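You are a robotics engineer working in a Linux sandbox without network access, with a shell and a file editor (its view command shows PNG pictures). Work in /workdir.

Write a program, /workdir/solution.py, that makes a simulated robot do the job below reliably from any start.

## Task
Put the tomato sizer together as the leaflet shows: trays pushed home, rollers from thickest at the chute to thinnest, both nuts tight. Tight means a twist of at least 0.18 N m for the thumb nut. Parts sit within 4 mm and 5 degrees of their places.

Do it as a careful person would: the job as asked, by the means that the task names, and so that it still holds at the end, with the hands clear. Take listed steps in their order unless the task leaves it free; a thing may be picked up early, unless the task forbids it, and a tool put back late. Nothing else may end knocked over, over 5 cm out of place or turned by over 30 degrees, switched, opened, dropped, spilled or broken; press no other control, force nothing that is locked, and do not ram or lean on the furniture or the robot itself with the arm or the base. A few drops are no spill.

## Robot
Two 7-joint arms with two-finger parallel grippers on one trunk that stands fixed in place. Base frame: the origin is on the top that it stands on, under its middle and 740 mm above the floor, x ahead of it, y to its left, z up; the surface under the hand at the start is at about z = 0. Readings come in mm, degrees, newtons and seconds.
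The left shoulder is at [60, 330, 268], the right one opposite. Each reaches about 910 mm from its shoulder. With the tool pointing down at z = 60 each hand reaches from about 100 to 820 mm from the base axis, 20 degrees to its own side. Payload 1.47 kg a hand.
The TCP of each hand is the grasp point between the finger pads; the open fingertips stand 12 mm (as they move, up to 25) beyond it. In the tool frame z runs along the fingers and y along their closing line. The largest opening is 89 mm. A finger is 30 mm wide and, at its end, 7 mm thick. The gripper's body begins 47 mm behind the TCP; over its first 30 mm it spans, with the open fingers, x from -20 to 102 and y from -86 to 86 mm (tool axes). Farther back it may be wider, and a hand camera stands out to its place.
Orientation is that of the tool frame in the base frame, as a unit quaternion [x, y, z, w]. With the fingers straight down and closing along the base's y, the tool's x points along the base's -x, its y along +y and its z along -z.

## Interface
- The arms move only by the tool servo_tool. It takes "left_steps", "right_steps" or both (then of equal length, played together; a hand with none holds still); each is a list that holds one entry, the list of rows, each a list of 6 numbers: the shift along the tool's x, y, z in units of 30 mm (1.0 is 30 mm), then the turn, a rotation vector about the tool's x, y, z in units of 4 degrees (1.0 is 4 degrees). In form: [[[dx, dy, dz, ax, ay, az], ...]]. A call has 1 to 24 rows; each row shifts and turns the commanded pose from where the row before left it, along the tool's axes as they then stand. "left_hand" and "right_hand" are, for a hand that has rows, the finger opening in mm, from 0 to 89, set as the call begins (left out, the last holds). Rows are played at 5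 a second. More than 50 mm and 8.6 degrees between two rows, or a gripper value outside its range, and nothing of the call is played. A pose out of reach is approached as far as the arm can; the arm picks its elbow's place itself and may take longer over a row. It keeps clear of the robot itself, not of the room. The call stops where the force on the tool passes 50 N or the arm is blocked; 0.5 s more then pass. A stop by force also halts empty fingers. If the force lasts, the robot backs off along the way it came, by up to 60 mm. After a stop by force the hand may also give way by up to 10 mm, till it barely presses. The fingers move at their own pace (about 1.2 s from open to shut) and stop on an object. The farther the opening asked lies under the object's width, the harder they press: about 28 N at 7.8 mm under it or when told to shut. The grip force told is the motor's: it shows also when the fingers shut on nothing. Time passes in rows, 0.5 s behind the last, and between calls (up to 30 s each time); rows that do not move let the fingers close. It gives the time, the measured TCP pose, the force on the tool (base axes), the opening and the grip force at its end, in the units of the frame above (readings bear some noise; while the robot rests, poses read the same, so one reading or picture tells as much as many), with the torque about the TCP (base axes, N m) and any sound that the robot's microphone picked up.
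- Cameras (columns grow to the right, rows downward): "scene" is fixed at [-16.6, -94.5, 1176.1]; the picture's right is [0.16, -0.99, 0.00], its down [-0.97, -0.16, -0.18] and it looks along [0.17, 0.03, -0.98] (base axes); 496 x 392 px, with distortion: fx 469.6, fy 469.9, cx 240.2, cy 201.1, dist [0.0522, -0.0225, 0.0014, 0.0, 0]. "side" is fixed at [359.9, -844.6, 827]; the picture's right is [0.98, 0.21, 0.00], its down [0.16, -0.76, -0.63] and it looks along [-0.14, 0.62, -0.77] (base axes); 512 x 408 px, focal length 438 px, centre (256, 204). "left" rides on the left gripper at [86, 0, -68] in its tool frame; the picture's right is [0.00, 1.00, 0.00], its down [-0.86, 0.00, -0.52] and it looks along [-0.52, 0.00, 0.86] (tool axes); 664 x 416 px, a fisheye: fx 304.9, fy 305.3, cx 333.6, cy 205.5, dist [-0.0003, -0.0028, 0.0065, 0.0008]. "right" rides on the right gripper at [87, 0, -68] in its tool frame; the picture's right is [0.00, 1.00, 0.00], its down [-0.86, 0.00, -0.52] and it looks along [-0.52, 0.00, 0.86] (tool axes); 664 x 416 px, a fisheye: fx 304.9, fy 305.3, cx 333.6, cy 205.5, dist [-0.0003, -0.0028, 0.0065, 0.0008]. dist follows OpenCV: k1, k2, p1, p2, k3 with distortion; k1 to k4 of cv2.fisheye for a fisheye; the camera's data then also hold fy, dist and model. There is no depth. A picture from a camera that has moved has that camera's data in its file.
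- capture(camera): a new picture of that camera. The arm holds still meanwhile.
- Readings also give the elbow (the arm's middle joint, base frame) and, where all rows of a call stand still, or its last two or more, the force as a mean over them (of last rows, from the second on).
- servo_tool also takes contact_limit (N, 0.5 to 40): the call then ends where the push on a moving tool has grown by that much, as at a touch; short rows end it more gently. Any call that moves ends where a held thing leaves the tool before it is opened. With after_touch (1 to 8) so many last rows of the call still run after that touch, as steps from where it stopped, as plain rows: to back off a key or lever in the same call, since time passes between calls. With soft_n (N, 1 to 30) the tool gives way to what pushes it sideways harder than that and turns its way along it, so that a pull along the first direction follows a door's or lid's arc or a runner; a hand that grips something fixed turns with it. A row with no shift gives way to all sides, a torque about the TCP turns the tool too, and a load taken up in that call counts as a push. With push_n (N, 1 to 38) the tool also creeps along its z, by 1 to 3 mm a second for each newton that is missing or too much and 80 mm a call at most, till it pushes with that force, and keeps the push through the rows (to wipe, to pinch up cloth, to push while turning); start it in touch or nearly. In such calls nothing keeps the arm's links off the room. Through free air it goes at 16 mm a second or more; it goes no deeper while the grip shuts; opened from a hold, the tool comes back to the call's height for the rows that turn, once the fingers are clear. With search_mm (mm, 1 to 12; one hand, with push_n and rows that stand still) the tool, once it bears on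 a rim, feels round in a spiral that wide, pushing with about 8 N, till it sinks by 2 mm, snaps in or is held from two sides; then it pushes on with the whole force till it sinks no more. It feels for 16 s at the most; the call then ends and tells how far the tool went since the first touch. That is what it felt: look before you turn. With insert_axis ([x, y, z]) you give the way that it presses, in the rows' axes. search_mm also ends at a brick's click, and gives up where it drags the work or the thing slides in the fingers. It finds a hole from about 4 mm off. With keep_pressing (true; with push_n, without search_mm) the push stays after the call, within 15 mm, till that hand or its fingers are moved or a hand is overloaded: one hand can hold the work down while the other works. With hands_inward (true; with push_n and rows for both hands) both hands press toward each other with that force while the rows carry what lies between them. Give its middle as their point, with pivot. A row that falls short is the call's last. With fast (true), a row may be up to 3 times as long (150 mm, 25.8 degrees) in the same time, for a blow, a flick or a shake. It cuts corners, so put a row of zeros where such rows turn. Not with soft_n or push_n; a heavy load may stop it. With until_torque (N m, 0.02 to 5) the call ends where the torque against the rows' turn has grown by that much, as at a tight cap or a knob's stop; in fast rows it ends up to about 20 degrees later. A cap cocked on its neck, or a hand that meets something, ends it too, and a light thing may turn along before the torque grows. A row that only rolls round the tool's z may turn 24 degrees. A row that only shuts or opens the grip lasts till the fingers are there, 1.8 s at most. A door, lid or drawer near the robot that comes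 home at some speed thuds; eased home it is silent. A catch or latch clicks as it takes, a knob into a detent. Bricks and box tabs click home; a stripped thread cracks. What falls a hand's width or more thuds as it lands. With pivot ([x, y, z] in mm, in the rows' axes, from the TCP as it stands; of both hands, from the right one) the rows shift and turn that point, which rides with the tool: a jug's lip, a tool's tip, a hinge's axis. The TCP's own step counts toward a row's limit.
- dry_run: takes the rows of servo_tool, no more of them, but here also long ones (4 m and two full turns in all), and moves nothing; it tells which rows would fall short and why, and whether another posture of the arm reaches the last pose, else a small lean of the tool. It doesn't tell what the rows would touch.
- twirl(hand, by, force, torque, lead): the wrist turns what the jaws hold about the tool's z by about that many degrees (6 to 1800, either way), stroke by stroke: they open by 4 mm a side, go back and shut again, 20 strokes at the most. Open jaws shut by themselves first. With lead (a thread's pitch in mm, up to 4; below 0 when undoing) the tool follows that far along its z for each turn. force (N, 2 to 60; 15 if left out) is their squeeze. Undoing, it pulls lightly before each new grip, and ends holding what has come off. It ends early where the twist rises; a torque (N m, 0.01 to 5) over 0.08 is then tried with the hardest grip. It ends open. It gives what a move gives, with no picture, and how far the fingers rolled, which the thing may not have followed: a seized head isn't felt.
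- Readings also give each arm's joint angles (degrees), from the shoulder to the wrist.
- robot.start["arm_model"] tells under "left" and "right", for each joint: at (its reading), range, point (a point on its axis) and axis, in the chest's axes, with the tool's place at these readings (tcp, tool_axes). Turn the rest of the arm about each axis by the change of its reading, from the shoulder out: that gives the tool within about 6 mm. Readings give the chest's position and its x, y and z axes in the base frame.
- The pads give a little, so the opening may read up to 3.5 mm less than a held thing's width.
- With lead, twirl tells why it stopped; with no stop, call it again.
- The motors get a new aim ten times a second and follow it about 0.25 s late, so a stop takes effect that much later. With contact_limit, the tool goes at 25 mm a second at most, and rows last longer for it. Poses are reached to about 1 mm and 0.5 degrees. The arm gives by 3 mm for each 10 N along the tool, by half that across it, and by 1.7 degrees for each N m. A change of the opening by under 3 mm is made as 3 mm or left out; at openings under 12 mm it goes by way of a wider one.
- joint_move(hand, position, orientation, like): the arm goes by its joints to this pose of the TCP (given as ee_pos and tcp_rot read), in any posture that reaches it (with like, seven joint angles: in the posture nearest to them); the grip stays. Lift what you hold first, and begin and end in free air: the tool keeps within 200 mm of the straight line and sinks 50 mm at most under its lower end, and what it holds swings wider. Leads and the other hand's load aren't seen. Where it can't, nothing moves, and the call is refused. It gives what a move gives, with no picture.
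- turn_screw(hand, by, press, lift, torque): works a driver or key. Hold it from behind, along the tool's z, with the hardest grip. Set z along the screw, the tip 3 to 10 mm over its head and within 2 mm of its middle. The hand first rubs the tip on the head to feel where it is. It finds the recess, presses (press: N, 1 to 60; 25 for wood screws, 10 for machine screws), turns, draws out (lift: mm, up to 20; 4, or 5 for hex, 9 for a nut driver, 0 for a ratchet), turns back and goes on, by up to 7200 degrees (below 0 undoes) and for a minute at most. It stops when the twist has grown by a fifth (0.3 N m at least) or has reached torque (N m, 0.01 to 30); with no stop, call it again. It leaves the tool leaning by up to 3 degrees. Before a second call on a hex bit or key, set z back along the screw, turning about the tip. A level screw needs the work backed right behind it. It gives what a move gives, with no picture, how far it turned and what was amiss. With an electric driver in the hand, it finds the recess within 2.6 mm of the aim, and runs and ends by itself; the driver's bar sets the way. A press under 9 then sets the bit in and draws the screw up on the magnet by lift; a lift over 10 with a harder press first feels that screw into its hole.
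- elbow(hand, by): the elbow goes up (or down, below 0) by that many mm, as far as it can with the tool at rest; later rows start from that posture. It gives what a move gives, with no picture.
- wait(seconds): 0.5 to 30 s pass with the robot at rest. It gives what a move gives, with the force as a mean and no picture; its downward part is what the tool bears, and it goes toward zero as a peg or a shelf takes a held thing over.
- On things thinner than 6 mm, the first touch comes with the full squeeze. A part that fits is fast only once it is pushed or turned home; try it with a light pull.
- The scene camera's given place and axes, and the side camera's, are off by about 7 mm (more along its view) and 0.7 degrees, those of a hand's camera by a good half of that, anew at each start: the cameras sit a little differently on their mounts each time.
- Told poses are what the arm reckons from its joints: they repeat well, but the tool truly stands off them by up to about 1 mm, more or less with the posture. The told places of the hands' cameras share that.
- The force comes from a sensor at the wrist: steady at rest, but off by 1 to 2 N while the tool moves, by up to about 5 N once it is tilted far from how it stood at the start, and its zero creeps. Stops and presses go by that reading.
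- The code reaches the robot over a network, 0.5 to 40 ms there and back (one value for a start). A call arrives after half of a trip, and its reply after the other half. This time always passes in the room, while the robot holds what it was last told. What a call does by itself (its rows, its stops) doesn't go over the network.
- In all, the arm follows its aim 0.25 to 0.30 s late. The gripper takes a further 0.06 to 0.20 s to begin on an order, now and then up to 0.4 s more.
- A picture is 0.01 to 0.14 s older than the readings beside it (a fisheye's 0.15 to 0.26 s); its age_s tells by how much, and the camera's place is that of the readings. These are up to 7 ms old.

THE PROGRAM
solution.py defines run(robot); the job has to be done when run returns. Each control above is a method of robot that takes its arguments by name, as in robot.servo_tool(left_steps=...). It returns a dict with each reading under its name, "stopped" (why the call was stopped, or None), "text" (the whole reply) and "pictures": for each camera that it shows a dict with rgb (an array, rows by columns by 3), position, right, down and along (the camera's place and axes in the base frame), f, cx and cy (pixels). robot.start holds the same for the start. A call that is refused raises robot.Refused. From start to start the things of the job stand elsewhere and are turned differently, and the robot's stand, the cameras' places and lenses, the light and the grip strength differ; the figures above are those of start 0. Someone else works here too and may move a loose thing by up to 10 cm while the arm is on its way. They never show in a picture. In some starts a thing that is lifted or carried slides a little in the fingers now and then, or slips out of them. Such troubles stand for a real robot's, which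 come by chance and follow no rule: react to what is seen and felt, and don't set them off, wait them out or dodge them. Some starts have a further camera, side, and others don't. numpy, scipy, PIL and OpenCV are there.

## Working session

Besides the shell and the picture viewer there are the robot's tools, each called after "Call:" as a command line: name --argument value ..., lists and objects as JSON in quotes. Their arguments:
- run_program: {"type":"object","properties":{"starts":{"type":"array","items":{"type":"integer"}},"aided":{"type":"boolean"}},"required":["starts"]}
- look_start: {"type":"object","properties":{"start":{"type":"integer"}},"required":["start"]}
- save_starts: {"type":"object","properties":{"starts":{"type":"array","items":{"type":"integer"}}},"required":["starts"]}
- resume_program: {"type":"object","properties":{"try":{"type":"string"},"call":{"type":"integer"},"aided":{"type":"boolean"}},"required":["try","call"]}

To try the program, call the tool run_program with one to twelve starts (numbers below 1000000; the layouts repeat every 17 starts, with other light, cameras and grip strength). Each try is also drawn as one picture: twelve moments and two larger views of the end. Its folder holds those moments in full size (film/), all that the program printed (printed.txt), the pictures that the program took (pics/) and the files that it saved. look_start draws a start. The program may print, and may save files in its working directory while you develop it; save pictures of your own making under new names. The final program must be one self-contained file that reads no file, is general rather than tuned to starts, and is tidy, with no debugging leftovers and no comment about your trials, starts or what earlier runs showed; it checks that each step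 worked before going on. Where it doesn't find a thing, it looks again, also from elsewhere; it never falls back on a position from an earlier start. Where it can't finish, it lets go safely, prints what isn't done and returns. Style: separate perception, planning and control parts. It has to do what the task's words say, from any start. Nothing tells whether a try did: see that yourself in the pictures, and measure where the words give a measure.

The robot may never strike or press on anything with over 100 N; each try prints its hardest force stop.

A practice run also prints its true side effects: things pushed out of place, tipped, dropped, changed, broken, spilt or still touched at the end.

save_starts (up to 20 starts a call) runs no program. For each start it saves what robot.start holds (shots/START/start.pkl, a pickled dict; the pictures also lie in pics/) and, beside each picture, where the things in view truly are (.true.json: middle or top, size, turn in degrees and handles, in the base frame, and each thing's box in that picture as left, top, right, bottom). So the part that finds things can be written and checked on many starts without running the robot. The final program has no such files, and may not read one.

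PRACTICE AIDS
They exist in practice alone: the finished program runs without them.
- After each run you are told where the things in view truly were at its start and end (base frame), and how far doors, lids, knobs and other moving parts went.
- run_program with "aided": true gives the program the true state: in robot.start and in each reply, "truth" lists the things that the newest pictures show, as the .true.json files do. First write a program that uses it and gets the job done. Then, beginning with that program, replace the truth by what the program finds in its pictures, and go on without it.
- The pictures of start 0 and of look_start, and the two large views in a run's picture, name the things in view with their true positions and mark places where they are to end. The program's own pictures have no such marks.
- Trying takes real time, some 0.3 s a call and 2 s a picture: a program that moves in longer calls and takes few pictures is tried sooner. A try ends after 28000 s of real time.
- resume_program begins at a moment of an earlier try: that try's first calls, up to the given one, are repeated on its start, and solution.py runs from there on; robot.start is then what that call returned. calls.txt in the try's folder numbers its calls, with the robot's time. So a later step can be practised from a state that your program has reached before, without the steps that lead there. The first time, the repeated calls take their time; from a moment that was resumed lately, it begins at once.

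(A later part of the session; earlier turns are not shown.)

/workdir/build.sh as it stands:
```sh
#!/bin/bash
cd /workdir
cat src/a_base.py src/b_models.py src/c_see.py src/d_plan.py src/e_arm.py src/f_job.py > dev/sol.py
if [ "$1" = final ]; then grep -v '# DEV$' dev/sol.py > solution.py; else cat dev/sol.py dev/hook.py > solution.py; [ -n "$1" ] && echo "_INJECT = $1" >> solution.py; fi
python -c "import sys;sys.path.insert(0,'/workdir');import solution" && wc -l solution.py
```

```bash
cd /workdir && cat src/e_arm.py; cat dev/t30.py; cat dev/t17.py
```

```text
# =============================================================================
# Control
# =============================================================================

ROW_UNITS = np.array([30.0, 30.0, 30.0, 4.0, 4.0, 4.0])
MOST_ROWS = 24


class Setback(Exception):
    """A step didn't go as planned; the job goes on from what is then seen."""


class Stuck(Exception):
    """The job can't be finished."""


class Arm:
    """One arm with its readings, its commanded pose, its camera and its own fix on the sizer."""

    def __init__(self, robot, side):
        self.robot, self.side = robot, side
        self.sign = 1 if side == "right" else -1
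        self.shoulder = np.array(robot.start["arm_model"][side]["point"][0][:2])
        self.mount, self.sizer, self.parked, self.rolled = None, None, False, 0.0
        self.missed, self.doubted, self.failed, self.dropped, self.bumps = [], [], [], False, 0
        self.read(robot.start)
        self.aim = self.pose

    def read(self, reply):
        self.reply = reply
        self.pose = shift(*reply[f"{self.side}_ee_pos"])
        self.pose[:3, :3] = Rotation.from_quat(reply[f"{self.side}_tcp_rot"]).as_matrix()
        self.force = np.array(reply[f"{self.side}_contact_force"])
        self.gap = reply[f"{self.side}_finger_gap"]
        self.joints = np.array(reply[f"{self.side}_joint angles"])
        self.roll = -180 - self.joints[6]

    @property
    def twisted(self):
        """Whether the wrist has flipped over or the shoulder has wound itself up to a stop."""
        return self.joints[5] < 0 or (np.abs(self.joints[[0, 2, 4]]) > [172, 172, 110]).any()

    def steps(self, poses):
        rows = [(six_of(inverse(a) @ b) / ROW_UNITS).tolist() for a, b in zip([self.aim] + poses, poses)]
        return {f"{self.side}_steps": [rows]}

    def reaches(self, *legs):
        """Whether the arm can follow these lists of poses, one after the other."""
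        share = (MOST_ROWS - sum(min(len(leg), 4) for leg in legs)) // max(1, sum(len(leg) > 4 for leg in legs)) + 4
        poses = [leg[k] for leg in legs
                 for k in np.unique(np.linspace(len(leg) - 1, 0, share, endpoint=False).round().astype(int)
                                    if len(leg) > share else np.arange(len(leg)))]
        if any(self.shuns(leg[-1]) for leg in legs):
            return False
        try:
            short = re.search(r"fall short: row (\d+)", self.robot.dry_run(**self.steps(poses))["text"])
        except self.robot.Refused:
            return False
        if short:
            self.doubted.append(poses[int(short[1]) - 1])
        return not short

    def shuns(self, pose):
        """Whether a pose is close to one that the arm didn't reach, or that a dry run put in doubt."""
        return alike(pose, self.missed, 30) + alike(pose, self.doubted, 6) > 0

    def play(self, poses, grip=None, **options):
        """Moves through the poses. Returns why the move was stopped, or None; a lost part is a setback."""
        self.parked, self.doubted = False, []
        if grip is not None:
            options[f"{self.side}_hand"] = float(grip)
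        for first in range(0, len(poses), MOST_ROWS):
            part = poses[first:first + MOST_ROWS]
            self.read(self.robot.servo_tool(**self.steps(part), **options))
            lag = six_of(inverse(self.pose) @ part[-1])
            slack = np.array([0.6, 0.6, 0.6, 0.33, 0.33, 0.33])
            self.aim = self.pose @ step(np.clip(lag, -slack, slack))
            if self.reply["stopped"] or "push_n" in options:
                self.aim = self.pose
                if "left the tool" in (self.reply["stopped"] or ""):
                    self.dropped = True
                    raise Setback(f"the part slipped out of the {self.side} hand")
                return self.reply["stopped"]
            if np.abs(lag).max() > 8:
                self.missed.append(poses[-1])
                return "it fell short"
        return None

    def follow(self, poses, grip=None):
        """Moves through free air. Where that fails, the arm keeps away from the goal in future."""
        stopped = self.play(poses, grip)
        if stopped:
            if "short" not in stopped:
                self.missed.append(poses[-1])
                self.bumps += 1
            raise (Stuck if self.bumps > 2 else Setback)(f"the {self.side} arm didn't get through: {stopped}")

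    def move(self, target, length=40.0, **options):
        return self.play(line(self.aim, target, length), **options)

    def rise(self, height, **options):
        return self.move(shift(z=height) @ self.aim, 20, **options)

    def grip(self, opening):
        self.play([self.aim], opening)

    def touch_down(self, target, beyond=4.0, force=3.0):
        """Lowers the tool till it bears. Returns how far above the target that was."""
        self.move(shift(z=-beyond) @ target, 2, contact_limit=force)
        return self.pose[2, 3] - target[2, 3]

    def feel(self, force):
        """Presses down and feels round for the place where the held part sinks in."""
        down = self.aim[:3, :3].T @ [0, 0, -1]
        return self.play([self.aim] * 3, push_n=force, search_mm=4, insert_axis=down.tolist())

    def twirl(self, **options):
        self.read(self.robot.twirl(hand=self.side, **options))
        self.aim, self.rolled = self.pose, float(re.search(r"fingers rolled: (\S+)", self.reply["text"])[1])
        return self.reply["stopped"]

    def untwist(self, target, joints):
        """Goes by the joints to a pose, in the posture nearest to these joint angles."""
        self.read(self.robot.joint_move(hand=self.side, position=target[:3, 3].tolist(), like=joints,
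                                        orientation=Rotation.from_matrix(target[:3, :3]).as_quat().tolist()))
        self.aim = self.pose

    def look(self):
        self.read(self.robot.wait(seconds=0.5))
        picture = self.robot.capture(camera=self.side)["pictures"][self.side]
        if self.mount is None:
            self.mount = mount_by_fingers([View(picture, self.pose, self.gap, HAND_CAMERA)])
        return View(picture, self.pose, self.gap, self.mount)
from h import *
import multiprocessing as mp
def one(run):
    out={'rack':[],'nut':[]};rack=None;k=0
    for i,c,last,make,_,truth in shots(run):
        if c not in('left','right') or not truth or i>560: continue
        R=[t for t in truth if t['name']=='roller rack'];N=[t for t in truth if 'nut' in t['name'] and t['centre'][2]<10]
        if not R and not N: continue
        k+=1
        if k%2: continue
        v=make()
        for name,sets in (('rack',[apply(shift(*t['centre'][:2])@turn(z=t['yaw']+90),level_grid((-25,26),(-100,101),5,5).reshape(-1,3)) for t in R]),('nut',[np.c_[circle(10,24)+t['centre'][:2],np.full(24,17 if t['tilt']<90 else 12)] for t in N])):
            for pts in sets:
                q=apply(inverse(v.pose),pts)
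                if (q[:,2]/np.linalg.norm(q,axis=1)).mean()<0.75 or unit(pts.mean(0)-v.pose[:3,3])[2]>-0.6: continue
                px=v.project(pts)[:,None];ok=(v.sample(v.usable(),px)[:,0]>.99)&(v.sample(v.hsv[...,1].copy(),px)[:,0]<.36)
                rgb=v.sample(v.rgb,px)[:,0][ok]
                if len(rgb)>15:
                    m=np.median(rgb,axis=0)
                    if m.max()<0.8*v.level: out[name].append(((m[2]-m[0])/m.max(),m.max()/v.level))
    return run+' '+' | '.join(f"{n} n={len(a)} blue {np.round(np.percentile(np.array(a)[:,0],[5,50,95]),2)} val {np.round(np.percentile(np.array(a)[:,1],[5,50,95]),2)}" for n,a in out.items() if a)
np.set_printoptions(precision=2)
for o in mp.Pool(2).imap(one,['030_start1','030_start3','030_start6','030_start8','030_start12','030_start14','029_start10','028_start0','019_start4','019_start11','021_start2','021_start5']): print(o)
# replays every examine of some runs through locate
from fake import *
import multiprocessing as mp
def cases(run):
    L=load(run);last=L[0][2];V=[]
    for i,(n,kw,r) in enumerate(L):
        if n=='capture': V.append((i,kw['camera'],last,r))
        elif n=='note':
            if kw=='examine': yield run,i,r,V[len(V)-r['views']:]
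        elif 'left_ee_pos' in r: last=r
def restore(r):
    S=Scene([np.array([60,-330]),np.array([60,330])]);s=r['scene'];S.sizer,S.leaflet,S.rack=s['sizer'],s['leaflet'],s['rack']
    S.loose=[Thing(KINDS[n],p) for n,p in s['loose']];S.fitted={[t for t in SEATS if t.name==n][0]:None for n,p in s['fitted']}
    for seat,(n,p) in zip(list(S.fitted),s['fitted']): S.fitted[seat]=Thing(seat.kind,p)
    return S
def mk(r,V): return [View(full(c['pictures'][side]),toolof(last,side),last[side+'_finger_gap'],r['mounts'][side]) for i,side,last,c in V]
def one(c):
    run,i,r,V=c;out=[];sol.dbg=lambda *a:out.append(' '.join(map(str,a)))
    S=restore(r);views=mk(r,V);kind=KINDS[r['kind']];t0=time.time()
    t=len(views)>1 and locate(views,kind,r['target'],S.cover(kind.colour))
    T=[x for v in V for x in v[3].get('truth') or [] if x['name'].split()[-1]==kind.family and np.linalg.norm(np.array(x['centre'][:2])-r['target'][:2])<180]
    ref=t.middle if t else r['target'];T=sorted(T,key=lambda x:np.linalg.norm(x['centre']-ref))[:1]
    return f"{run} {i} {kind.name} {time.time()-t0:.0f}s "+('OK' if t else 'NONE')+f" truth {[(np.round(x['centre']).tolist(),round(x['tilt'])) for x in T]}\n"+'\n'.join('     '+o.replace('locate '+kind.name,'') for o in out)
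if __name__=="__main__":
    runs=[r.split('/')[-1] for a in sys.argv[1:] for r in sorted(glob.glob('/workdir/runs/'+a))]
    C=[c for run in runs for c in cases(run)]
    np.set_printoptions(precision=1)
    for o in mp.Pool(6).imap(one,C): print(o)
```

```bash
cd /workdir && ./build.sh && tail -3 solution.py && cp -r src dev/src_v3
```

```text
2365 solution.py
        plan.arm.grip(OPEN)
        plan.arm.dropped = True
        raise Setback("dropped on purpose")
```

Call:
run_program --starts '[45,46,47,48,49,50,51,52,53,54,55,56]'

```text
start 45: the program ran to its end; ended at 942 s after 349 calls; force stops 0; side effects: none; picture: runs/031_start45/film.png
truly, at the start (base frame, mm): catch tray middle [219.0, -307.0, 17.0], turned 46.0 degrees; catch tray middle [211.0, -471.0, 17.0], turned 62.0 degrees; catch tray middle [85.0, -104.0, 17.0], turned -103.0 degrees; thickest roller middle [176.0, 121.0, 30.0], turned -109.0 degrees; thick roller middle [215.0, 231.0, 30.0], turned -109.0 degrees; thin roller middle [157.0, 66.0, 30.0], turned -109.0 degrees; thinnest roller middle [195.0, 176.0, 30.0], turned -109.0 degrees; keeper bar middle [382.0, -380.0, 6.0], turned -104.0 degrees; keeper bar middle [471.0, -368.0, 6.0], turned 86.0 degrees; thumb nut middle [368.0, 318.0, 9.0], turned 98.0 degrees; thumb nut middle [406.0, 226.0, 9.0], turned -90.0 degrees; leaflet middle [546.0, 11.0, 133.0], turned -92.0 degrees; roller rack middle [186.0, 148.0, 17.0], turned -109.0 degrees
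truly, at the end (base frame, mm): catch tray middle [327.0, 3.0, 21.0], turned -89.0 degrees; catch tray middle [327.0, -55.0, 21.0], turned -90.0 degrees; catch tray middle [327.0, -112.0, 21.0], turned -90.0 degrees; thickest roller middle [350.0, 29.0, 70.0], turned -90.0 degrees; thick roller middle [350.0, -28.0, 70.0], turned -90.0 degrees; thin roller middle [350.0, -84.0, 70.0], turned -90.0 degrees; thinnest roller middle [350.0, -140.0, 70.0], turned -90.0 degrees; keeper bar middle [403.0, -55.0, 84.0], turned -90.0 degrees; keeper bar middle [299.0, -55.0, 84.0], turned 90.0 degrees; thumb nut middle [402.0, -55.0, 99.0], turned 6.0 degrees; thumb nut middle [298.0, -55.0, 99.0], turned 170.0 degrees; guide roller middle [215.0, 560.0, 25.0], turned -90.0 degrees; guide roller middle [215.0, 490.0, 25.0], turned -90.0 degrees; retaining cap middle [295.0, 560.0, 8.0], turned -90.0 degrees; retaining cap middle [295.0, 490.0, 8.0], turned -90.0 degrees; peel plate middle [375.0, 525.0, 36.0], turned -90.0 degrees
The sizer is put together.

start 46: the program ran to its end; ended at 865 s after 347 calls; force stops 0; side effects: none; picture: runs/031_start46/film.png
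truly, at the start (base frame, mm): catch tray middle [116.0, -714.0, 17.0], turned -162.0 degrees; catch tray middle [342.0, -869.0, 17.0], turned -139.0 degrees; catch tray middle [252.0, -640.0, 17.0], turned 91.0 degrees; thickest roller middle [259.0, -147.0, 30.0], turned -55.0 degrees; thick roller middle [193.0, -52.0, 30.0], turned -55.0 degrees; thin roller middle [292.0, -194.0, 30.0], turned -55.0 degrees; thinnest roller middle [226.0, -99.0, 30.0], turned -55.0 degrees; keeper bar middle [569.0, -777.0, 6.0], turned 111.0 degrees; keeper bar middle [463.0, -767.0, 6.0], turned -76.0 degrees; thumb nut middle [412.0, -209.0, 9.0], turned -140.0 degrees; thumb nut middle [568.0, -112.0, 9.0], turned 41.0 degrees; peel plate middle [425.0, 125.0, 36.0], turned -90.0 degrees; retaining cap middle [345.0, 90.0, 8.0], turned -90.0 degrees; guide roller middle [265.0, 90.0, 25.0], turned -90.0 degrees; plate stand middle [425.0, 125.0, 8.0], turned -90.0 degrees; retaining cap middle [345.0, 160.0, 8.0], turned -90.0 degrees
truly, at the end (base frame, mm): catch tray middle [377.0, -397.0, 21.0], turned -90.0 degrees; catch tray middle [377.0, -456.0, 21.0], turned -90.0 degrees; catch tray middle [377.0, -514.0, 21.0], turned -90.0 degrees; thickest roller middle [401.0, -371.0, 70.0], turned -90.0 degrees; thick roller middle [401.0, -427.0, 70.0], turned -90.0 degrees; thin roller middle [401.0, -483.0, 70.0], turned -90.0 degrees; thinnest roller middle [399.0, -540.0, 70.0], turned -90.0 degrees; keeper bar middle [348.0, -456.0, 84.0], turned 90.0 degrees; keeper bar middle [453.0, -455.0, 84.0], turned -90.0 degrees; thumb nut middle [348.0, -455.0, 99.0], turned 136.0 degrees; thumb nut middle [452.0, -455.0, 99.0], turned -2.0 degrees; basil label roll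 middle [275.0, 690.0, 23.0], turned -90.0 degrees; hub flange middle [280.0, 575.0, 25.0], turned -90.0 degrees; cover flange middle [420.0, 575.0, 9.0], turned -90.0 degrees
Trying again: the right arm didn't get through: it fell short.
The sizer is put together.

start 47: the program ran to its end; ended at 928 s after 355 calls; force stops 0; side effects: none; picture: runs/031_start47/film.png
truly, at the start (base frame, mm): catch tray middle [232.0, -315.0, 17.0], turned 86.0 degrees; catch tray middle [282.0, -450.0, 17.0], turned 77.0 degrees; catch tray middle [206.0, -208.0, 17.0], turned 111.0 degrees; thickest roller middle [383.0, 280.0, 30.0], turned -77.0 degrees; thick roller middle [355.0, 393.0, 30.0], turned -77.0 degrees; thin roller middle [396.0, 224.0, 30.0], turned -77.0 degrees; thinnest roller middle [369.0, 337.0, 30.0], turned -77.0 degrees; keeper bar middle [410.0, -360.0, 6.0], turned -90.0 degrees; keeper bar middle [576.0, -394.0, 6.0], turned -134.0 degrees; thumb nut middle [547.0, 206.0, 9.0], turned -57.0 degrees; thumb nut middle [609.0, 234.0, 9.0], turned -99.0 degrees; roller rack middle [376.0, 308.0, 17.0], turned -77.0 degrees; leaflet middle [598.0, -59.0, 133.0], turned -99.0 degrees; retaining cap middle [345.0, 490.0, 8.0], turned -90.0 degrees; peel plate middle [425.0, 525.0, 36.0], turned -90.0 degrees; guide roller middle [265.0, 490.0, 25.0], turned -90.0 degrees
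truly, at the end (base frame, mm): catch tray middle [377.0, 3.0, 21.0], turned -90.0 degrees; catch tray middle [377.0, -55.0, 21.0], turned -90.0 degrees; catch tray middle [377.0, -113.0, 21.0], turned -90.0 degrees; thickest roller middle [400.0, 29.0, 70.0], turned -90.0 degrees; thick roller middle [400.0, -27.0, 70.0], turned -90.0 degrees; thin roller middle [400.0, -83.0, 70.0], turned -90.0 degrees; thinnest roller middle [400.0, -140.0, 70.0], turned -90.0 degrees; keeper bar middle [453.0, -55.0, 84.0], turned -90.0 degrees; keeper bar middle [349.0, -55.0, 84.0], turned -90.0 degrees; thumb nut middle [452.0, -55.0, 99.0], turned -136.0 degrees; thumb nut middle [348.0, -55.0, 99.0], turned 137.0 degrees; guide roller middle [265.0, 560.0, 25.0], turned -90.0 degrees; guide roller middle [265.0, 490.0, 25.0], turned -90.0 degrees; retaining cap middle [345.0, 560.0, 8.0], turned -90.0 degrees; retaining cap middle [345.0, 490.0, 8.0], turned -90.0 degrees; peel plate middle [425.0, 525.0, 36.0], turned -90.0 degrees
The sizer is put together.

start 48: the program ran to its end; ended at 951 s after 350 calls; force stops 0; side effects: none; picture: runs/031_start48/film.png
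truly, at the start (base frame, mm): catch tray middle [187.0, -518.0, 17.0], turned -95.0 degrees; catch tray middle [236.0, -699.0, 17.0], turned 57.0 degrees; catch tray middle [219.0, -309.0, 17.0], turned -164.0 degrees; thickest roller middle [182.0, -89.0, 30.0], turned -97.0 degrees; thick roller middle [197.0, 26.0, 30.0], turned -97.0 degrees; thin roller middle [174.0, -146.0, 30.0], turned -97.0 degrees; thinnest roller middle [189.0, -31.0, 30.0], turned -97.0 degrees; keeper bar middle [400.0, -573.0, 6.0], turned -90.0 degrees; keeper bar middle [588.0, -604.0, 6.0], turned -145.0 degrees; thumb nut middle [481.0, 55.0, 9.0], turned 147.0 degrees; thumb nut middle [350.0, 90.0, 9.0], turned 14.0 degrees; leaflet middle [621.0, -261.0, 133.0], turned -89.0 degrees; roller rack middle [186.0, -61.0, 17.0], turned -97.0 degrees
truly, at the end (base frame, mm): catch tray middle [377.0, -197.0, 21.0], turned -90.0 degrees; catch tray middle [377.0, -256.0, 21.0], turned -90.0 degrees; catch tray middle [377.0, -314.0, 21.0], turned -90.0 degrees; thickest roller middle [400.0, -172.0, 70.0], turned -90.0 degrees; thick roller middle [400.0, -227.0, 70.0], turned -90.0 degrees; thin roller middle [400.0, -284.0, 70.0], turned -90.0 degrees; thinnest roller middle [400.0, -340.0, 70.0], turned -90.0 degrees; keeper bar middle [452.0, -256.0, 84.0], turned 90.0 degrees; keeper bar middle [348.0, -256.0, 84.0], turned -90.0 degrees; thumb nut middle [452.0, -255.0, 99.0], turned 131.0 degrees; thumb nut middle [348.0, -255.0, 99.0], turned -61.0 degrees; hub flange middle [280.0, 775.0, 25.0], turned -90.0 degrees; basil label roll middle [275.0, 890.0, 23.0], turned -90.0 degrees; guide roller middle [265.0, 360.0, 25.0], turned -90.0 degrees; cover flange middle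 [420.0, 775.0, 9.0], turned -90.0 degrees
The sizer is put together.

start 49: the program ran to its end; ended at 1031 s after 381 calls; force stops 0; side effects: none; picture: runs/031_start49/film.png
truly, at the start (base frame, mm): catch tray middle [247.0, -462.0, 17.0], turned -99.0 degrees; catch tray middle [281.0, -569.0, 17.0], turned -95.0 degrees; catch tray middle [218.0, -332.0, 17.0], turned -117.0 degrees; thickest roller middle [254.0, 141.0, 30.0], turned -60.0 degrees; thick roller middle [196.0, 242.0, 30.0], turned -60.0 degrees; thin roller middle [283.0, 91.0, 30.0], turned -60.0 degrees; thinnest roller middle [225.0, 192.0, 30.0], turned -60.0 degrees; keeper bar middle [444.0, -505.0, 6.0], turned -88.0 degrees; keeper bar middle [486.0, -289.0, 6.0], turned -90.0 degrees; thumb nut middle [448.0, 130.0, 9.0], turned 54.0 degrees; thumb nut middle [540.0, 132.0, 9.0], turned 142.0 degrees; leaflet middle [621.0, -172.0, 133.0], turned -92.0 degrees; roller rack middle [240.0, 166.0, 17.0], turned -60.0 degrees; retaining cap middle [345.0, 390.0, 8.0], turned -90.0 degrees; guide roller middle [265.0, 390.0, 25.0], turned -90.0 degrees
truly, at the end (base frame, mm): catch tray middle [377.0, -98.0, 21.0], turned -90.0 degrees; catch tray middle [377.0, -155.0, 21.0], turned -90.0 degrees; catch tray middle [377.0, -213.0, 21.0], turned -90.0 degrees; thickest roller middle [400.0, -72.0, 70.0], turned -90.0 degrees; thick roller middle [400.0, -127.0, 70.0], turned 90.0 degrees; thin roller middle [401.0, -183.0, 70.0], turned -90.0 degrees; thinnest roller middle [401.0, -239.0, 70.0], turned 91.0 degrees; keeper bar middle [452.0, -155.0, 84.0], turned 90.0 degrees; keeper bar middle [349.0, -155.0, 84.0], turned 90.0 degrees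; thumb nut middle [452.0, -155.0, 99.0], turned 130.0 degrees; thumb nut middle [348.0, -155.0, 99.0], turned 99.0 degrees; guide roller middle [265.0, 460.0, 25.0], turned -90.0 degrees; guide roller middle [265.0, 390.0, 25.0], turned -90.0 degrees; retaining cap middle [345.0, 460.0, 8.0], turned -90.0 degrees
Trying again: the left arm didn't get through: it fell short.
The sizer is put together.

start 50: the program ran to its end; ended at 1022 s after 409 calls; force stops 0; side effects: none; picture: runs/031_start50/film.png
truly, at the start (base frame, mm): catch tray middle [207.0, -370.0, 17.0], turned -71.0 degrees; catch tray middle [104.0, -479.0, 17.0], turned -103.0 degrees; catch tray middle [130.0, -179.0, 17.0], turned -152.0 degrees; thickest roller middle [232.0, 206.0, 30.0], turned -120.0 degrees; thick roller middle [291.0, 306.0, 30.0], turned -120.0 degrees; thin roller middle [203.0, 156.0, 30.0], turned -120.0 degrees; thinnest roller middle [262.0, 256.0, 30.0], turned -120.0 degrees; keeper bar middle [337.0, -446.0, 6.0], turned -90.0 degrees; keeper bar middle [466.0, -488.0, 6.0], turned 36.0 degrees; thumb nut middle [387.0, 122.0, 9.0], turned 12.0 degrees; thumb nut middle [558.0, 194.0, 9.0], turned -98.0 degrees; leaflet middle [567.0, -126.0, 133.0], turned -89.0 degrees; roller rack middle [247.0, 231.0, 17.0], turned -120.0 degrees
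truly, at the end (base frame, mm): catch tray middle [327.0, -47.0, 21.0], turned -90.0 degrees; catch tray middle [327.0, -105.0, 21.0], turned -90.0 degrees; catch tray middle [327.0, -164.0, 21.0], turned -90.0 degrees; thickest roller middle [350.0, -22.0, 70.0], turned -90.0 degrees; thick roller middle [350.0, -77.0, 70.0], turned -90.0 degrees; thin roller middle [349.0, -134.0, 70.0], turned -90.0 degrees; thinnest roller middle [350.0, -189.0, 70.0], turned -90.0 degrees; keeper bar middle [298.0, -104.0, 84.0], turned 90.0 degrees; keeper bar middle [403.0, -104.0, 84.0], turned 90.0 degrees; thumb nut middle [298.0, -105.0, 99.0], turned 45.0 degrees; thumb nut middle [402.0, -105.0, 99.0], turned -117.0 degrees; guide roller middle [215.0, 510.0, 25.0], turned -90.0 degrees; guide roller middle [215.0, 440.0, 25.0], turned -90.0 degrees; retaining cap middle [295.0, 510.0, 8.0], turned -90.0 degrees; retaining cap middle [295.0, 440.0, 8.0], turned -90.0 degrees; peel plate middle [375.0, 475.0, 36.0], turned -90.0 degrees
Trying again: the part slipped out of the right hand.
Trying again: the part slipped out of the right hand.
The sizer is put together.

start 51: the program ran to its end; ended at 1037 s after 388 calls; force stops 0; side effects: none; picture: runs/031_start51/film.png
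truly, at the start (base frame, mm): catch tray middle [262.0, -387.0, 17.0], turned -93.0 degrees; catch tray middle [179.0, -525.0, 17.0], turned -21.0 degrees; catch tray middle [118.0, -190.0, 17.0], turned 42.0 degrees; thickest roller middle [286.0, 252.0, 30.0], turned -117.0 degrees; thick roller middle [338.0, 355.0, 30.0], turned -117.0 degrees; thin roller middle [259.0, 200.0, 30.0], turned -117.0 degrees; thinnest roller middle [312.0, 304.0, 30.0], turned -117.0 degrees; keeper bar middle [366.0, -418.0, 6.0], turned -92.0 degrees; keeper bar middle [420.0, -410.0, 6.0], turned -89.0 degrees; thumb nut middle [395.0, 95.0, 9.0], turned 100.0 degrees; thumb nut middle [475.0, 181.0, 9.0], turned 122.0 degrees; leaflet middle [579.0, -105.0, 133.0], turned -90.0 degrees; roller rack middle [299.0, 277.0, 17.0], turned -117.0 degrees
truly, at the end (base frame, mm): catch tray middle [327.0, -47.0, 21.0], turned -90.0 degrees; catch tray middle [327.0, -105.0, 21.0], turned -90.0 degrees; catch tray middle [327.0, -163.0, 21.0], turned -90.0 degrees; thickest roller middle [350.0, -22.0, 70.0], turned -90.0 degrees; thick roller middle [350.0, -77.0, 70.0], turned -90.0 degrees; thin roller middle [349.0, -133.0, 70.0], turned -90.0 degrees; thinnest roller middle [350.0, -189.0, 70.0], turned -90.0 degrees; keeper bar middle [298.0, -105.0, 84.0], turned 90.0 degrees; keeper bar middle [403.0, -105.0, 84.0], turned 90.0 degrees; thumb nut middle [298.0, -105.0, 99.0], turned 33.0 degrees; thumb nut middle [402.0, -105.0, 99.0], turned 18.0 degrees; guide roller middle [215.0, 510.0, 25.0], turned -90.0 degrees; guide roller middle [215.0, 440.0, 25.0], turned -90.0 degrees; retaining cap middle [295.0, 510.0, 8.0], turned -90.0 degrees; retaining cap middle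 [295.0, 440.0, 8.0], turned -90.0 degrees; peel plate middle [375.0, 475.0, 36.0], turned -90.0 degrees
The sizer is put together.

start 52: the program ran to its end; ended at 925 s after 330 calls; force stops 0; side effects: none; picture: runs/031_start52/film.png
truly, at the start (base frame, mm): catch tray middle [297.0, -609.0, 17.0], turned -89.0 degrees; catch tray middle [238.0, -776.0, 17.0], turned 154.0 degrees; catch tray middle [203.0, -415.0, 17.0], turned 134.0 degrees; thickest roller middle [229.0, -51.0, 30.0], turned -50.0 degrees; thick roller middle [155.0, 38.0, 30.0], turned -50.0 degrees; thin roller middle [266.0, -96.0, 30.0], turned -50.0 degrees; thinnest roller middle [192.0, -7.0, 30.0], turned -50.0 degrees; keeper bar middle [417.0, -622.0, 6.0], turned -98.0 degrees; keeper bar middle [480.0, -620.0, 6.0], turned 94.0 degrees; thumb nut middle [439.0, -84.0, 9.0], turned -82.0 degrees; thumb nut middle [643.0, -34.0, 9.0], turned 125.0 degrees; roller rack middle [211.0, -30.0, 17.0], turned -50.0 degrees; peel plate middle [425.0, 225.0, 36.0], turned -90.0 degrees; retaining cap middle [345.0, 190.0, 8.0], turned -90.0 degrees; guide roller middle [265.0, 190.0, 25.0], turned -90.0 degrees; plate stand middle [425.0, 225.0, 8.0], turned -90.0 degrees
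truly, at the end (base frame, mm): catch tray middle [377.0, -298.0, 21.0], turned -90.0 degrees; catch tray middle [377.0, -356.0, 21.0], turned -90.0 degrees; catch tray middle [377.0, -413.0, 21.0], turned -90.0 degrees; thickest roller middle [400.0, -271.0, 70.0], turned -90.0 degrees; thick roller middle [400.0, -327.0, 70.0], turned -90.0 degrees; thin roller middle [399.0, -383.0, 70.0], turned -90.0 degrees; thinnest roller middle [399.0, -439.0, 70.0], turned -90.0 degrees; keeper bar middle [451.0, -356.0, 84.0], turned -90.0 degrees; keeper bar middle [348.0, -356.0, 84.0], turned 90.0 degrees; thumb nut middle [452.0, -355.0, 99.0], turned -123.0 degrees; thumb nut middle [348.0, -355.0, 99.0], turned -157.0 degrees
The sizer is put together.

start 53: the program ran to its end; ended at 932 s after 355 calls; force stops 0; side effects: none; picture: runs/031_start53/film.png
truly, at the start (base frame, mm): catch tray middle [201.0, -246.0, 17.0], turned -101.0 degrees; catch tray middle [264.0, -367.0, 17.0], turned -132.0 degrees; catch tray middle [227.0, -96.0, 17.0], turned -99.0 degrees; thickest roller middle [216.0, 242.0, 30.0], turned -105.0 degrees; thick roller middle [245.0, 354.0, 30.0], turned -105.0 degrees; thin roller middle [201.0, 186.0, 30.0], turned -105.0 degrees; thinnest roller middle [231.0, 298.0, 30.0], turned -105.0 degrees; keeper bar middle [405.0, -337.0, 6.0], turned -93.0 degrees; keeper bar middle [446.0, -304.0, 6.0], turned -91.0 degrees; thumb nut middle [587.0, 341.0, 9.0], turned 25.0 degrees; thumb nut middle [557.0, 414.0, 9.0], turned -143.0 degrees; leaflet middle [591.0, 58.0, 133.0], turned -87.0 degrees; roller rack middle [223.0, 270.0, 17.0], turned -105.0 degrees
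truly, at the end (base frame, mm): catch tray middle [377.0, 102.0, 21.0], turned -90.0 degrees; catch tray middle [377.0, 44.0, 21.0], turned -90.0 degrees; catch tray middle [377.0, -13.0, 21.0], turned -90.0 degrees; thickest roller middle [400.0, 128.0, 70.0], turned -90.0 degrees; thick roller middle [401.0, 73.0, 70.0], turned -90.0 degrees; thin roller middle [400.0, 17.0, 70.0], turned -90.0 degrees; thinnest roller middle [400.0, -39.0, 70.0], turned -90.0 degrees; keeper bar middle [452.0, 45.0, 84.0], turned -90.0 degrees; keeper bar middle [347.0, 44.0, 84.0], turned -90.0 degrees; thumb nut middle [348.0, 45.0, 99.0], turned -64.0 degrees; thumb nut middle [452.0, 45.0, 99.0], turned 98.0 degrees; guide roller middle [265.0, 660.0, 25.0], turned -90.0 degrees; guide roller middle [265.0, 590.0, 25.0], turned -90.0 degrees; retaining cap middle [345.0, 660.0, 8.0], turned -90.0 degrees; retaining cap middle [345.0, 590.0, 8.0], turned -90.0 degrees; peel plate middle [425.0, 625.0, 36.0], turned -90.0 degrees
The sizer is put together.

start 54: the program ran to its end; ended at 1006 s after 371 calls; force stops 0; side effects: none; picture: runs/031_start54/film.png
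truly, at the start (base frame, mm): catch tray middle [343.0, -479.0, 17.0], turned -14.0 degrees; catch tray middle [80.0, -499.0, 17.0], turned -105.0 degrees; catch tray middle [198.0, -207.0, 17.0], turned 23.0 degrees; thickest roller middle [226.0, 166.0, 30.0], turned -127.0 degrees; thick roller middle [296.0, 259.0, 30.0], turned -127.0 degrees; thin roller middle [192.0, 119.0, 30.0], turned -127.0 degrees; thinnest roller middle [261.0, 212.0, 30.0], turned -127.0 degrees; keeper bar middle [420.0, -462.0, 6.0], turned -91.0 degrees; keeper bar middle [475.0, -492.0, 6.0], turned -90.0 degrees; thumb nut middle [473.0, 47.0, 9.0], turned 103.0 degrees; thumb nut middle [495.0, 176.0, 9.0], turned -45.0 degrees; leaflet middle [610.0, -175.0, 133.0], turned -90.0 degrees; roller rack middle [243.0, 189.0, 17.0], turned -127.0 degrees
truly, at the end (base frame, mm): catch tray middle [377.0, -97.0, 21.0], turned -90.0 degrees; catch tray middle [377.0, -155.0, 21.0], turned -90.0 degrees; catch tray middle [377.0, -213.0, 21.0], turned -90.0 degrees; thickest roller middle [400.0, -72.0, 70.0], turned -90.0 degrees; thick roller middle [400.0, -127.0, 70.0], turned -90.0 degrees; thin roller middle [400.0, -184.0, 70.0], turned -90.0 degrees; thinnest roller middle [400.0, -239.0, 70.0], turned 90.0 degrees; keeper bar middle [453.0, -155.0, 84.0], turned 90.0 degrees; keeper bar middle [348.0, -155.0, 84.0], turned 90.0 degrees; thumb nut middle [348.0, -155.0, 99.0], turned 8.0 degrees; thumb nut middle [452.0, -155.0, 99.0], turned -88.0 degrees; guide roller middle [265.0, 460.0, 25.0], turned -90.0 degrees; hub flange middle [280.0, 875.0, 25.0], turned -90.0 degrees; guide roller middle [265.0, 390.0, 25.0], turned -90.0 degrees; retaining cap middle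 [345.0, 460.0, 8.0], turned -90.0 degrees
The sizer is put together.

start 55: the program ran to its end; ended at 1027 s after 408 calls; force stops 0; side effects: none; picture: runs/031_start55/film.png
truly, at the start (base frame, mm): catch tray middle [220.0, -467.0, 17.0], turned 63.0 degrees; catch tray middle [292.0, -624.0, 17.0], turned -40.0 degrees; catch tray middle [252.0, -316.0, 17.0], turned 53.0 degrees; thickest roller middle [186.0, 98.0, 30.0], turned -106.0 degrees; thick roller middle [217.0, 209.0, 30.0], turned -106.0 degrees; thin roller middle [170.0, 42.0, 30.0], turned -106.0 degrees; thinnest roller middle [201.0, 153.0, 30.0], turned -106.0 degrees; keeper bar middle [420.0, -456.0, 6.0], turned -85.0 degrees; keeper bar middle [614.0, -536.0, 6.0], turned -133.0 degrees; thumb nut middle [422.0, 74.0, 9.0], turned 35.0 degrees; thumb nut middle [323.0, 175.0, 9.0], turned -98.0 degrees; leaflet middle [621.0, -173.0, 133.0], turned -87.0 degrees
truly, at the end (base frame, mm): catch tray middle [377.0, -98.0, 21.0], turned -90.0 degrees; catch tray middle [377.0, -155.0, 21.0], turned -90.0 degrees; catch tray middle [377.0, -213.0, 21.0], turned -90.0 degrees; thickest roller middle [399.0, -71.0, 70.0], turned -90.0 degrees; thick roller middle [400.0, -128.0, 70.0], turned -90.0 degrees; thin roller middle [401.0, -183.0, 70.0], turned -90.0 degrees; thinnest roller middle [400.0, -239.0, 70.0], turned 90.0 degrees; keeper bar middle [453.0, -156.0, 84.0], turned 90.0 degrees; keeper bar middle [348.0, -155.0, 84.0], turned -90.0 degrees; thumb nut middle [348.0, -155.0, 99.0], turned 174.0 degrees; thumb nut middle [452.0, -155.0, 99.0], turned -20.0 degrees; guide roller middle [265.0, 460.0, 25.0], turned -90.0 degrees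; guide roller middle [265.0, 390.0, 25.0], turned -90.0 degrees; retaining cap middle [345.0, 460.0, 8.0], turned -90.0 degrees
Trying again: the part slipped out of the right hand.
Trying again: the part slipped out of the right hand.
The sizer is put together.

start 56: the program ran to its end; ended at 964 s after 365 calls; force stops 0; side effects: none; picture: runs/031_start56/film.png
truly, at the start (base frame, mm): catch tray middle [198.0, -286.0, 17.0], turned -112.0 degrees; catch tray middle [400.0, -244.0, 17.0], turned -117.0 degrees; catch tray middle [171.0, -119.0, 17.0], turned 143.0 degrees; thickest roller middle [281.0, 317.0, 30.0], turned -65.0 degrees; thick roller middle [231.0, 422.0, 30.0], turned -65.0 degrees; thin roller middle [305.0, 264.0, 30.0], turned -65.0 degrees; thinnest roller middle [256.0, 369.0, 30.0], turned -65.0 degrees; keeper bar middle [338.0, -413.0, 6.0], turned -11.0 degrees; keeper bar middle [524.0, -348.0, 6.0], turned -93.0 degrees; thumb nut middle [531.0, 285.0, 9.0], turned -97.0 degrees; thumb nut middle [457.0, 387.0, 9.0], turned -148.0 degrees; roller rack middle [269.0, 342.0, 17.0], turned -65.0 degrees; leaflet middle [606.0, 23.0, 133.0], turned -90.0 degrees; guide roller middle [265.0, 590.0, 25.0], turned -90.0 degrees; retaining cap middle [345.0, 590.0, 8.0], turned -90.0 degrees; peel plate middle [425.0, 625.0, 36.0], turned -90.0 degrees
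truly, at the end (base frame, mm): catch tray middle [377.0, 103.0, 21.0], turned -90.0 degrees; catch tray middle [377.0, 44.0, 21.0], turned -90.0 degrees; catch tray middle [377.0, -13.0, 21.0], turned -90.0 degrees; thickest roller middle [400.0, 129.0, 70.0], turned -90.0 degrees; thick roller middle [399.0, 73.0, 70.0], turned -90.0 degrees; thin roller middle [400.0, 18.0, 70.0], turned -90.0 degrees; thinnest roller middle [400.0, -39.0, 70.0], turned -90.0 degrees; keeper bar middle [453.0, 45.0, 84.0], turned 90.0 degrees; keeper bar middle [348.0, 45.0, 84.0], turned -90.0 degrees; thumb nut middle [348.0, 45.0, 99.0], turned 176.0 degrees; thumb nut middle [452.0, 45.0, 99.0], turned 120.0 degrees; guide roller middle [265.0, 660.0, 25.0], turned -90.0 degrees; guide roller middle [265.0, 590.0, 25.0], turned -90.0 degrees; retaining cap middle [345.0, 660.0, 8.0], turned -90.0 degrees; retaining cap middle [345.0, 590.0, 8.0], turned -90.0 degrees; peel plate middle [425.0, 625.0, 36.0], turned -90.0 degrees
Trying again: the green tray isn't where it was.
The sizer is put together.
```

View /workdir/runs/031_start55/film.png

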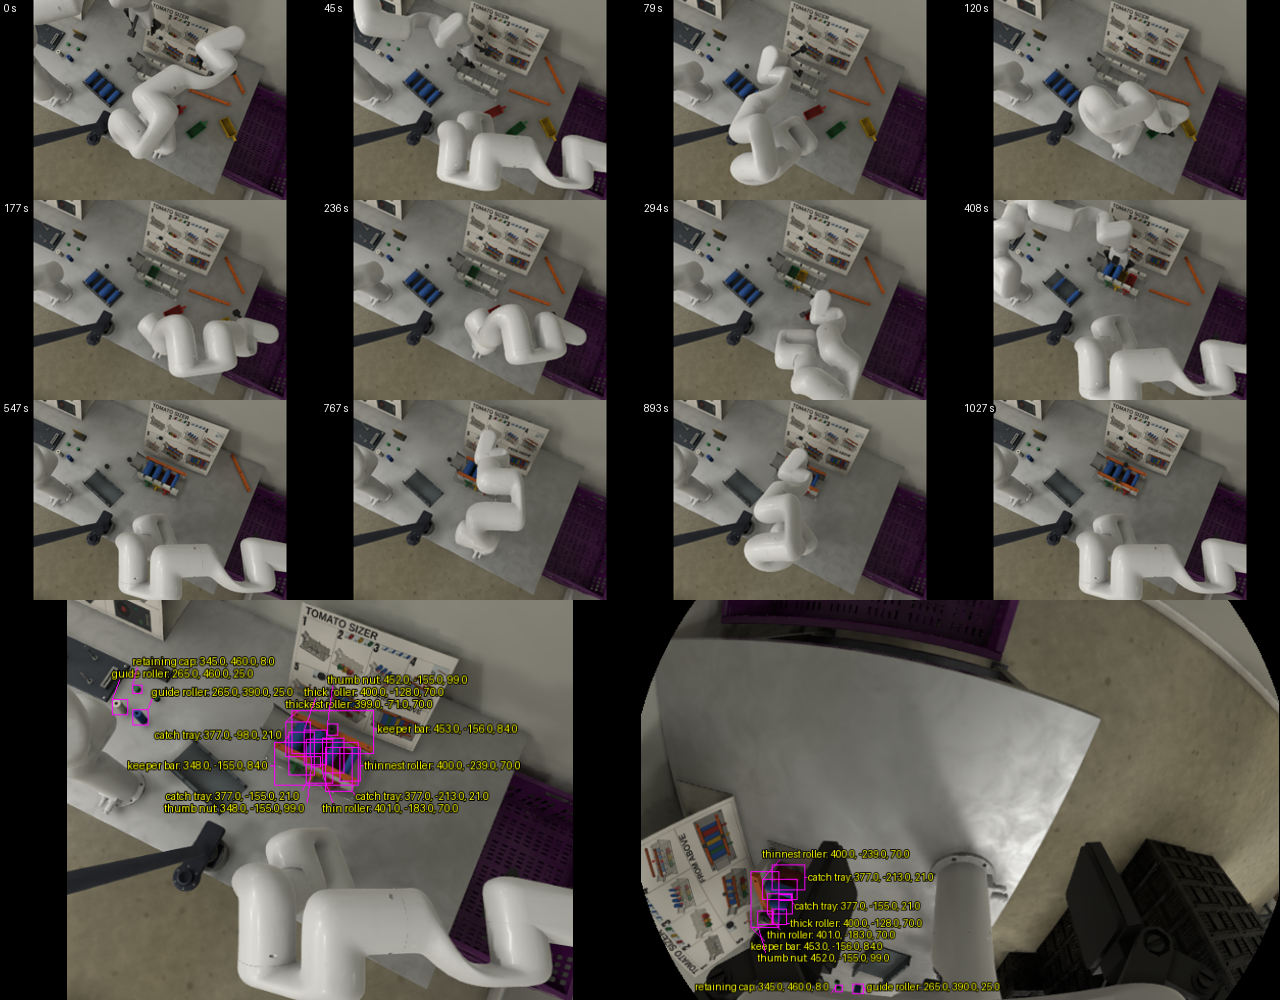

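```bash
cd /workdir && ls runs/031_start46; cat dev/s.sh; for r in 46 49; do echo == $r; dev/s.sh 031_start$r 170 | grep -B7 -A8 -n "Trying again"; done; for r in runs/031_*; do dev/s.sh $(basename $r) 200 | grep twirl | grep "torque asked" | cut -c1-150 ; done
```

```text
calls.txt
dbg.txt
film
film.png
log.pkl
pics
printed.txt
solution.py
#!/bin/bash
# short log of a run
grep -v '  try\|hold\|refit\|push\|confirm\|  review\|tray height\|  lay\|twirl\|nut touch\|nut start\|^calibrate\|^known' /workdir/runs/$1/dbg.txt | cut -c1-${2:-170}
== 46
1-lead green tray [ 114.6 -714.     0. ] #42
2-PLAN green tray right 88.4 #50
3:Trying again: the right arm didn't get through: it fell short. #54
4-lead green tray [ 121.1 -727.2    0. ] #57
5-  locate green tray 3 3452 [ 122.  -726.1   26.5] [ 121.1 -726.8   17. ] 0 -0.0 0.83 0.67 1.0 [1.0, 1.0, 1.0] [(1.18, 0), (1.03, 0), (0.33, 90), (0.3, 90)] #71
6-PLAN green tray right 121.1 #73
7-PLAN yellow tray right 176.7 #104
8-PLAN red tray right 229.8 #136
9-PLAN thickest roller right 283.7 #168
10-PLAN thick roller right 315.4 #188
11-PLAN thin roller right 346.6 #208
== 49
4-  untwist right [-72.6 -29.2  -1.9 129.2  -0.9  79.9   0.8] None #157
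5-PLAN thickest roller left 293.9 #160
6-PLAN thick roller left 330.9 #181
7-  feel [ 0.4 -0.1  0.1] None #196
8-PLAN thin roller left 382.5 #203
9-PLAN thinnest roller left 418.5 #224
10-  feel [ 1.4 -0.2 -0.6] None #239
11:Trying again: the left arm didn't get through: it fell short. #241
12-PLAN back keeper bar right 507.6 #264
13-PLAN aside right 550.7 #289
14-PLAN front keeper bar right 577.8 #302
15-PLAN back thumb nut right 612.5 #325
16-PLAN front thumb nut left 810.5 #357
17-The sizer is put together. #402
```

```bash
cd /workdir && for r in runs/031_*; do echo -n "$(basename $r) "; grep twirl $r/dbg.txt | grep "torque" | sed 's/.*\] //' | cut -c1-110 | tr '\n' '|'; echo; done; grep -B8 -A3 "Trying again" runs/031_start46/dbg.txt | cut -c1-200;  grep -B8 -A12 "Trying again" runs/031_start49/dbg.txt | cut -c1-200
```

```text
031_start45 2008.0 the twist at the wrist rose to the torque asked for #315|2031.0 the twist at the wrist rose to the torque asked for #345|
031_start46 2004.0 the twist at the wrist rose to the torque asked for #317|2020.0 the twist at the wrist rose to the torque asked for #347|
031_start47 2009.0 the twist at the wrist rose to the torque asked for #321|2032.0 the twist at the wrist rose to the torque asked for #351|
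031_start48 2000.0 the twist at the wrist rose to the torque asked for #320|2142.0 the twist at the wrist rose to the torque asked for #350|
031_start49 2018.0 the twist at the wrist rose to the torque asked for #347|2028.0 the twist at the wrist rose to the torque asked for #379|
031_start50 2008.0 the twist at the wrist rose to the torque asked for #381|2032.0 the twist at the wrist rose to the torque asked for #410|
031_start51 2023.0 the twist at the wrist rose to the torque asked for #341|2024.0 the twist at the wrist rose to the torque asked for #385|
031_start52 2165.0 the twist at the wrist rose to the torque asked for #300|2046.0 the twist at the wrist rose to the torque asked for #329|
031_start53 2020.0 the twist at the wrist rose to the torque asked for #323|2033.0 the twist at the wrist rose to the torque asked for #353|
031_start54 2038.0 the twist at the wrist rose to the torque asked for #325|2023.0 the twist at the wrist rose to the torque asked for #368|
031_start55 1992.0 the twist at the wrist rose to the torque asked for #381|2108.0 the twist at the wrist rose to the torque asked for #411|
031_start56 2208.0 the twist at the wrist rose to the torque asked for #335|2009.0 the twist at the wrist rose to the torque asked for #364|
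calibrate right 3 [ 399.7 -455.1    0.1    0.     0.    -0.1] 0.86 #24
known 10 True 4 #42
lead green tray [ 114.6 -714.     0. ] #42
  try right green tray [ 384.  -82.   37. -170.   -0.  -10.] [ 213.  -18.   53. -162.   -0.  -10.] 68.0 True True #49
PLAN green tray right 88.4 #50
  refit green tray [ 0.5  0.7  0.   0.   0.  -0.1] 0.84 1.0 #52
Trying again: the right arm didn't get through: it fell short. #54
lead green tray [ 121.1 -727.2    0. ] #57
  locate green tray 3 3452 [ 122.  -726.1   26.5] [ 121.1 -726.8   17. ] 0 -0.0 0.83 0.67 1.0 [1.0, 1.0, 1.0] [(1.18, 0), (1.03, 0), (0.33, 90), (0.3, 90)] #71
  try right green tray [ 392.  -81.   38. -170.    0.   -0.] [ 221.  -18.   54. -162.    0.   -0.] 68.0 True True #72
  lay 1.9 [-0.4  0.6  1. ] #216
  confirm thin roller [ 3.4  0.6  2.4 -0.2 -0.4 -0.1] 4.4 0.92 1.0 #221
  try left thinnest roller [218. -38.  44. -68.   0.  14.] [ 660.  -60.  118. -240.   -0.   14.] 40.0 True True #222
PLAN thinnest roller left 418.5 #224
  refit thinnest roller [-0.5  0.5  0.   0.   0.   0.1] 0.99 1.0 #226
  hold [-0.4 -0.1  0.7 -0.   2.4  0. ] 0.88 0.5 #235
  lay 2.5 [ 0.4 -0.1  0.6] #238
  feel [ 1.4 -0.2 -0.6] None #239
Trying again: the left arm didn't get through: it fell short. #241
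  review thinnest roller [ 1.  -0.1 -0.7  0.1  0.7  0.2] 1.6 0.92 1.0 #262
  review thin roller [ 0.8  0.3 -0.7 -0.1  1.   0. ] 1.6 0.94 1.0 #262
  review thick roller [-0.8 -0.2 -0.8  0.   0.9  0.7] 1.7 0.88 1.0 #262
  review thickest roller [ 0.6 -0.5 -0.9 -0.4  1.   0.4] 1.8 0.93 1.0 #262
  review red tray [-0.6  1.  -1.2  1.8  0.3 -0.5] 1.6 0.8 1.0 #262
  review yellow tray [ 0.  -0.7 -1.9  0.2 -0.1 -0.2] 2.1 0.74 1.0 #262
  review green tray [ 0.4  0.1 -1.9  0.2 -0.3  0.8] 2.2 0.63 1.0 #262
  try right back keeper bar [ 422.  -25.   29. -244.   -0.   -0.] [ 429.   24.  134. -114.   -0.   -0.] 34.0 True True #263
PLAN back keeper bar right 507.6 #264
  refit keeper bar [ 0.3 -0.6  0.   0.   0.   0.1] 0.99 0.9 #266
  hold [-0.1  0.   0.4  0.  -0.  -0. ] 1.0 0.83 #271
  hold [ 0.4 -0.1 -0.2  0.   0.2  0. ] 1.0 0.74 #278
```

```bash
cd /workdir && python dev/h.py calls 031_start46 49 57 | cut -c1-420; python dev/h.py calls 031_start49 237 244 | cut -c1-420
```

```text
49 servo_tool 19 {'right_hand': 89.0} 88.4 [116.0, -709.4, 107.2] [0.2, 0.2, 0.1] 88.8 [-175  -27   92  134   29   59  -32] []
50 wait 0 {'seconds': 0.5} 89.5 [116.0, -709.5, 107.3] [0.3, 0.3, 0.0] 88.8 [-175  -27   92  134   29   59  -32] []
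51 capture {'camera': 'right'}
52 servo_tool 5 {'right_hand': 68.0} 91.0 [116.0, -709.5, 107.3] [0.3, 0.2, 0.0] 68.0 [-175  -27   92  134   29   59  -32] ['right hand out of reach, approached as far as the arm can: row 1 (row 1: joint 1 at its end (1 is at the shoulder); short by 3.0 mm and 0.0 degrees)']
53 servo_tool 1 {'right_hand': 68.0} 91.7 [116.0, -709.5, 107.3] [0.4, 0.3, 0.0] 68.0 [-175  -27   92  134   29   59  -32] []
54 servo_tool 1 {'right_hand': 76.0} 92.7 [116.0, -709.5, 107.2] [0.4, 0.2, 0.0] 75.9 [-175  -27   92  134   29   59  -32] []
55 servo_tool 4 {} 94.0 [115.9, -709.5, 171.0] [0.3, 0.2, -0.1] 75.9 [-164  -28   77  130   26   69  -32] []
56 servo_tool 1 {'right_hand': 89.0} 95.1 [115.7, -709.5, 170.8] [0.3, 0.2, -0.2] 88.8 [-164  -28   77  130   26   69  -32] []
237 servo_tool 19 {'contact_limit': 4} 443.1 [395.3, -239.4, 87.6] [0.4, -0.1, 0.6] 21.6 [ 35  49  40  80 -46  61  86] ["stopped in row 18 (left hand): the force on the tool changed by as much as was asked; the commanded pose now lies on the row's line, as far along as the tool got"]
238 servo_tool 3 {'push_n': 8, 'search_mm': 4, 'insert_axis': [-0.20289692824849884, -0.001377395323453004, 0.9791991315812355]} 460.3 [396.2, -239.4, 84.5] [-15.7, 7.1, 10.6] 21.6 [ 37  49  37  79 -43  61  86] ['the left tool went since the first touch: [1.3, 0.4, -2.2]']
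239 servo_tool 1 {'left_hand': 30.0} 461.9 [396.1, -239.1, 84.4] [-0.3, -0.2, -0.1] 30.4 [ 37  49  37  79 -43  61  86] []
240 servo_tool 5 {} 463.5 [405.7, -236.2, 149.6] [-0.3, -0.1, -0.2] 30.4 [ 37  45  38  75 -40  68  82] []
241 servo_tool 1 {'left_hand': 38.4} 464.4 [405.9, -236.2, 149.8] [-0.4, 0.0, 0.0] 38.4 [ 37  45  38  75 -40  68  82] []
242 servo_tool 2 {} 465.4 [406.0, -236.7, 170.3] [0.0, -0.1, 0.0] 38.4 [ 37  44  38  73 -39  70  81] []
243 servo_tool 1 {'left_hand': 89.0} 467.0 [406.3, -236.5, 169.8] [-0.3, 0.0, -0.1] 88.8 [ 37  44  38  73 -39  70  81] []
```

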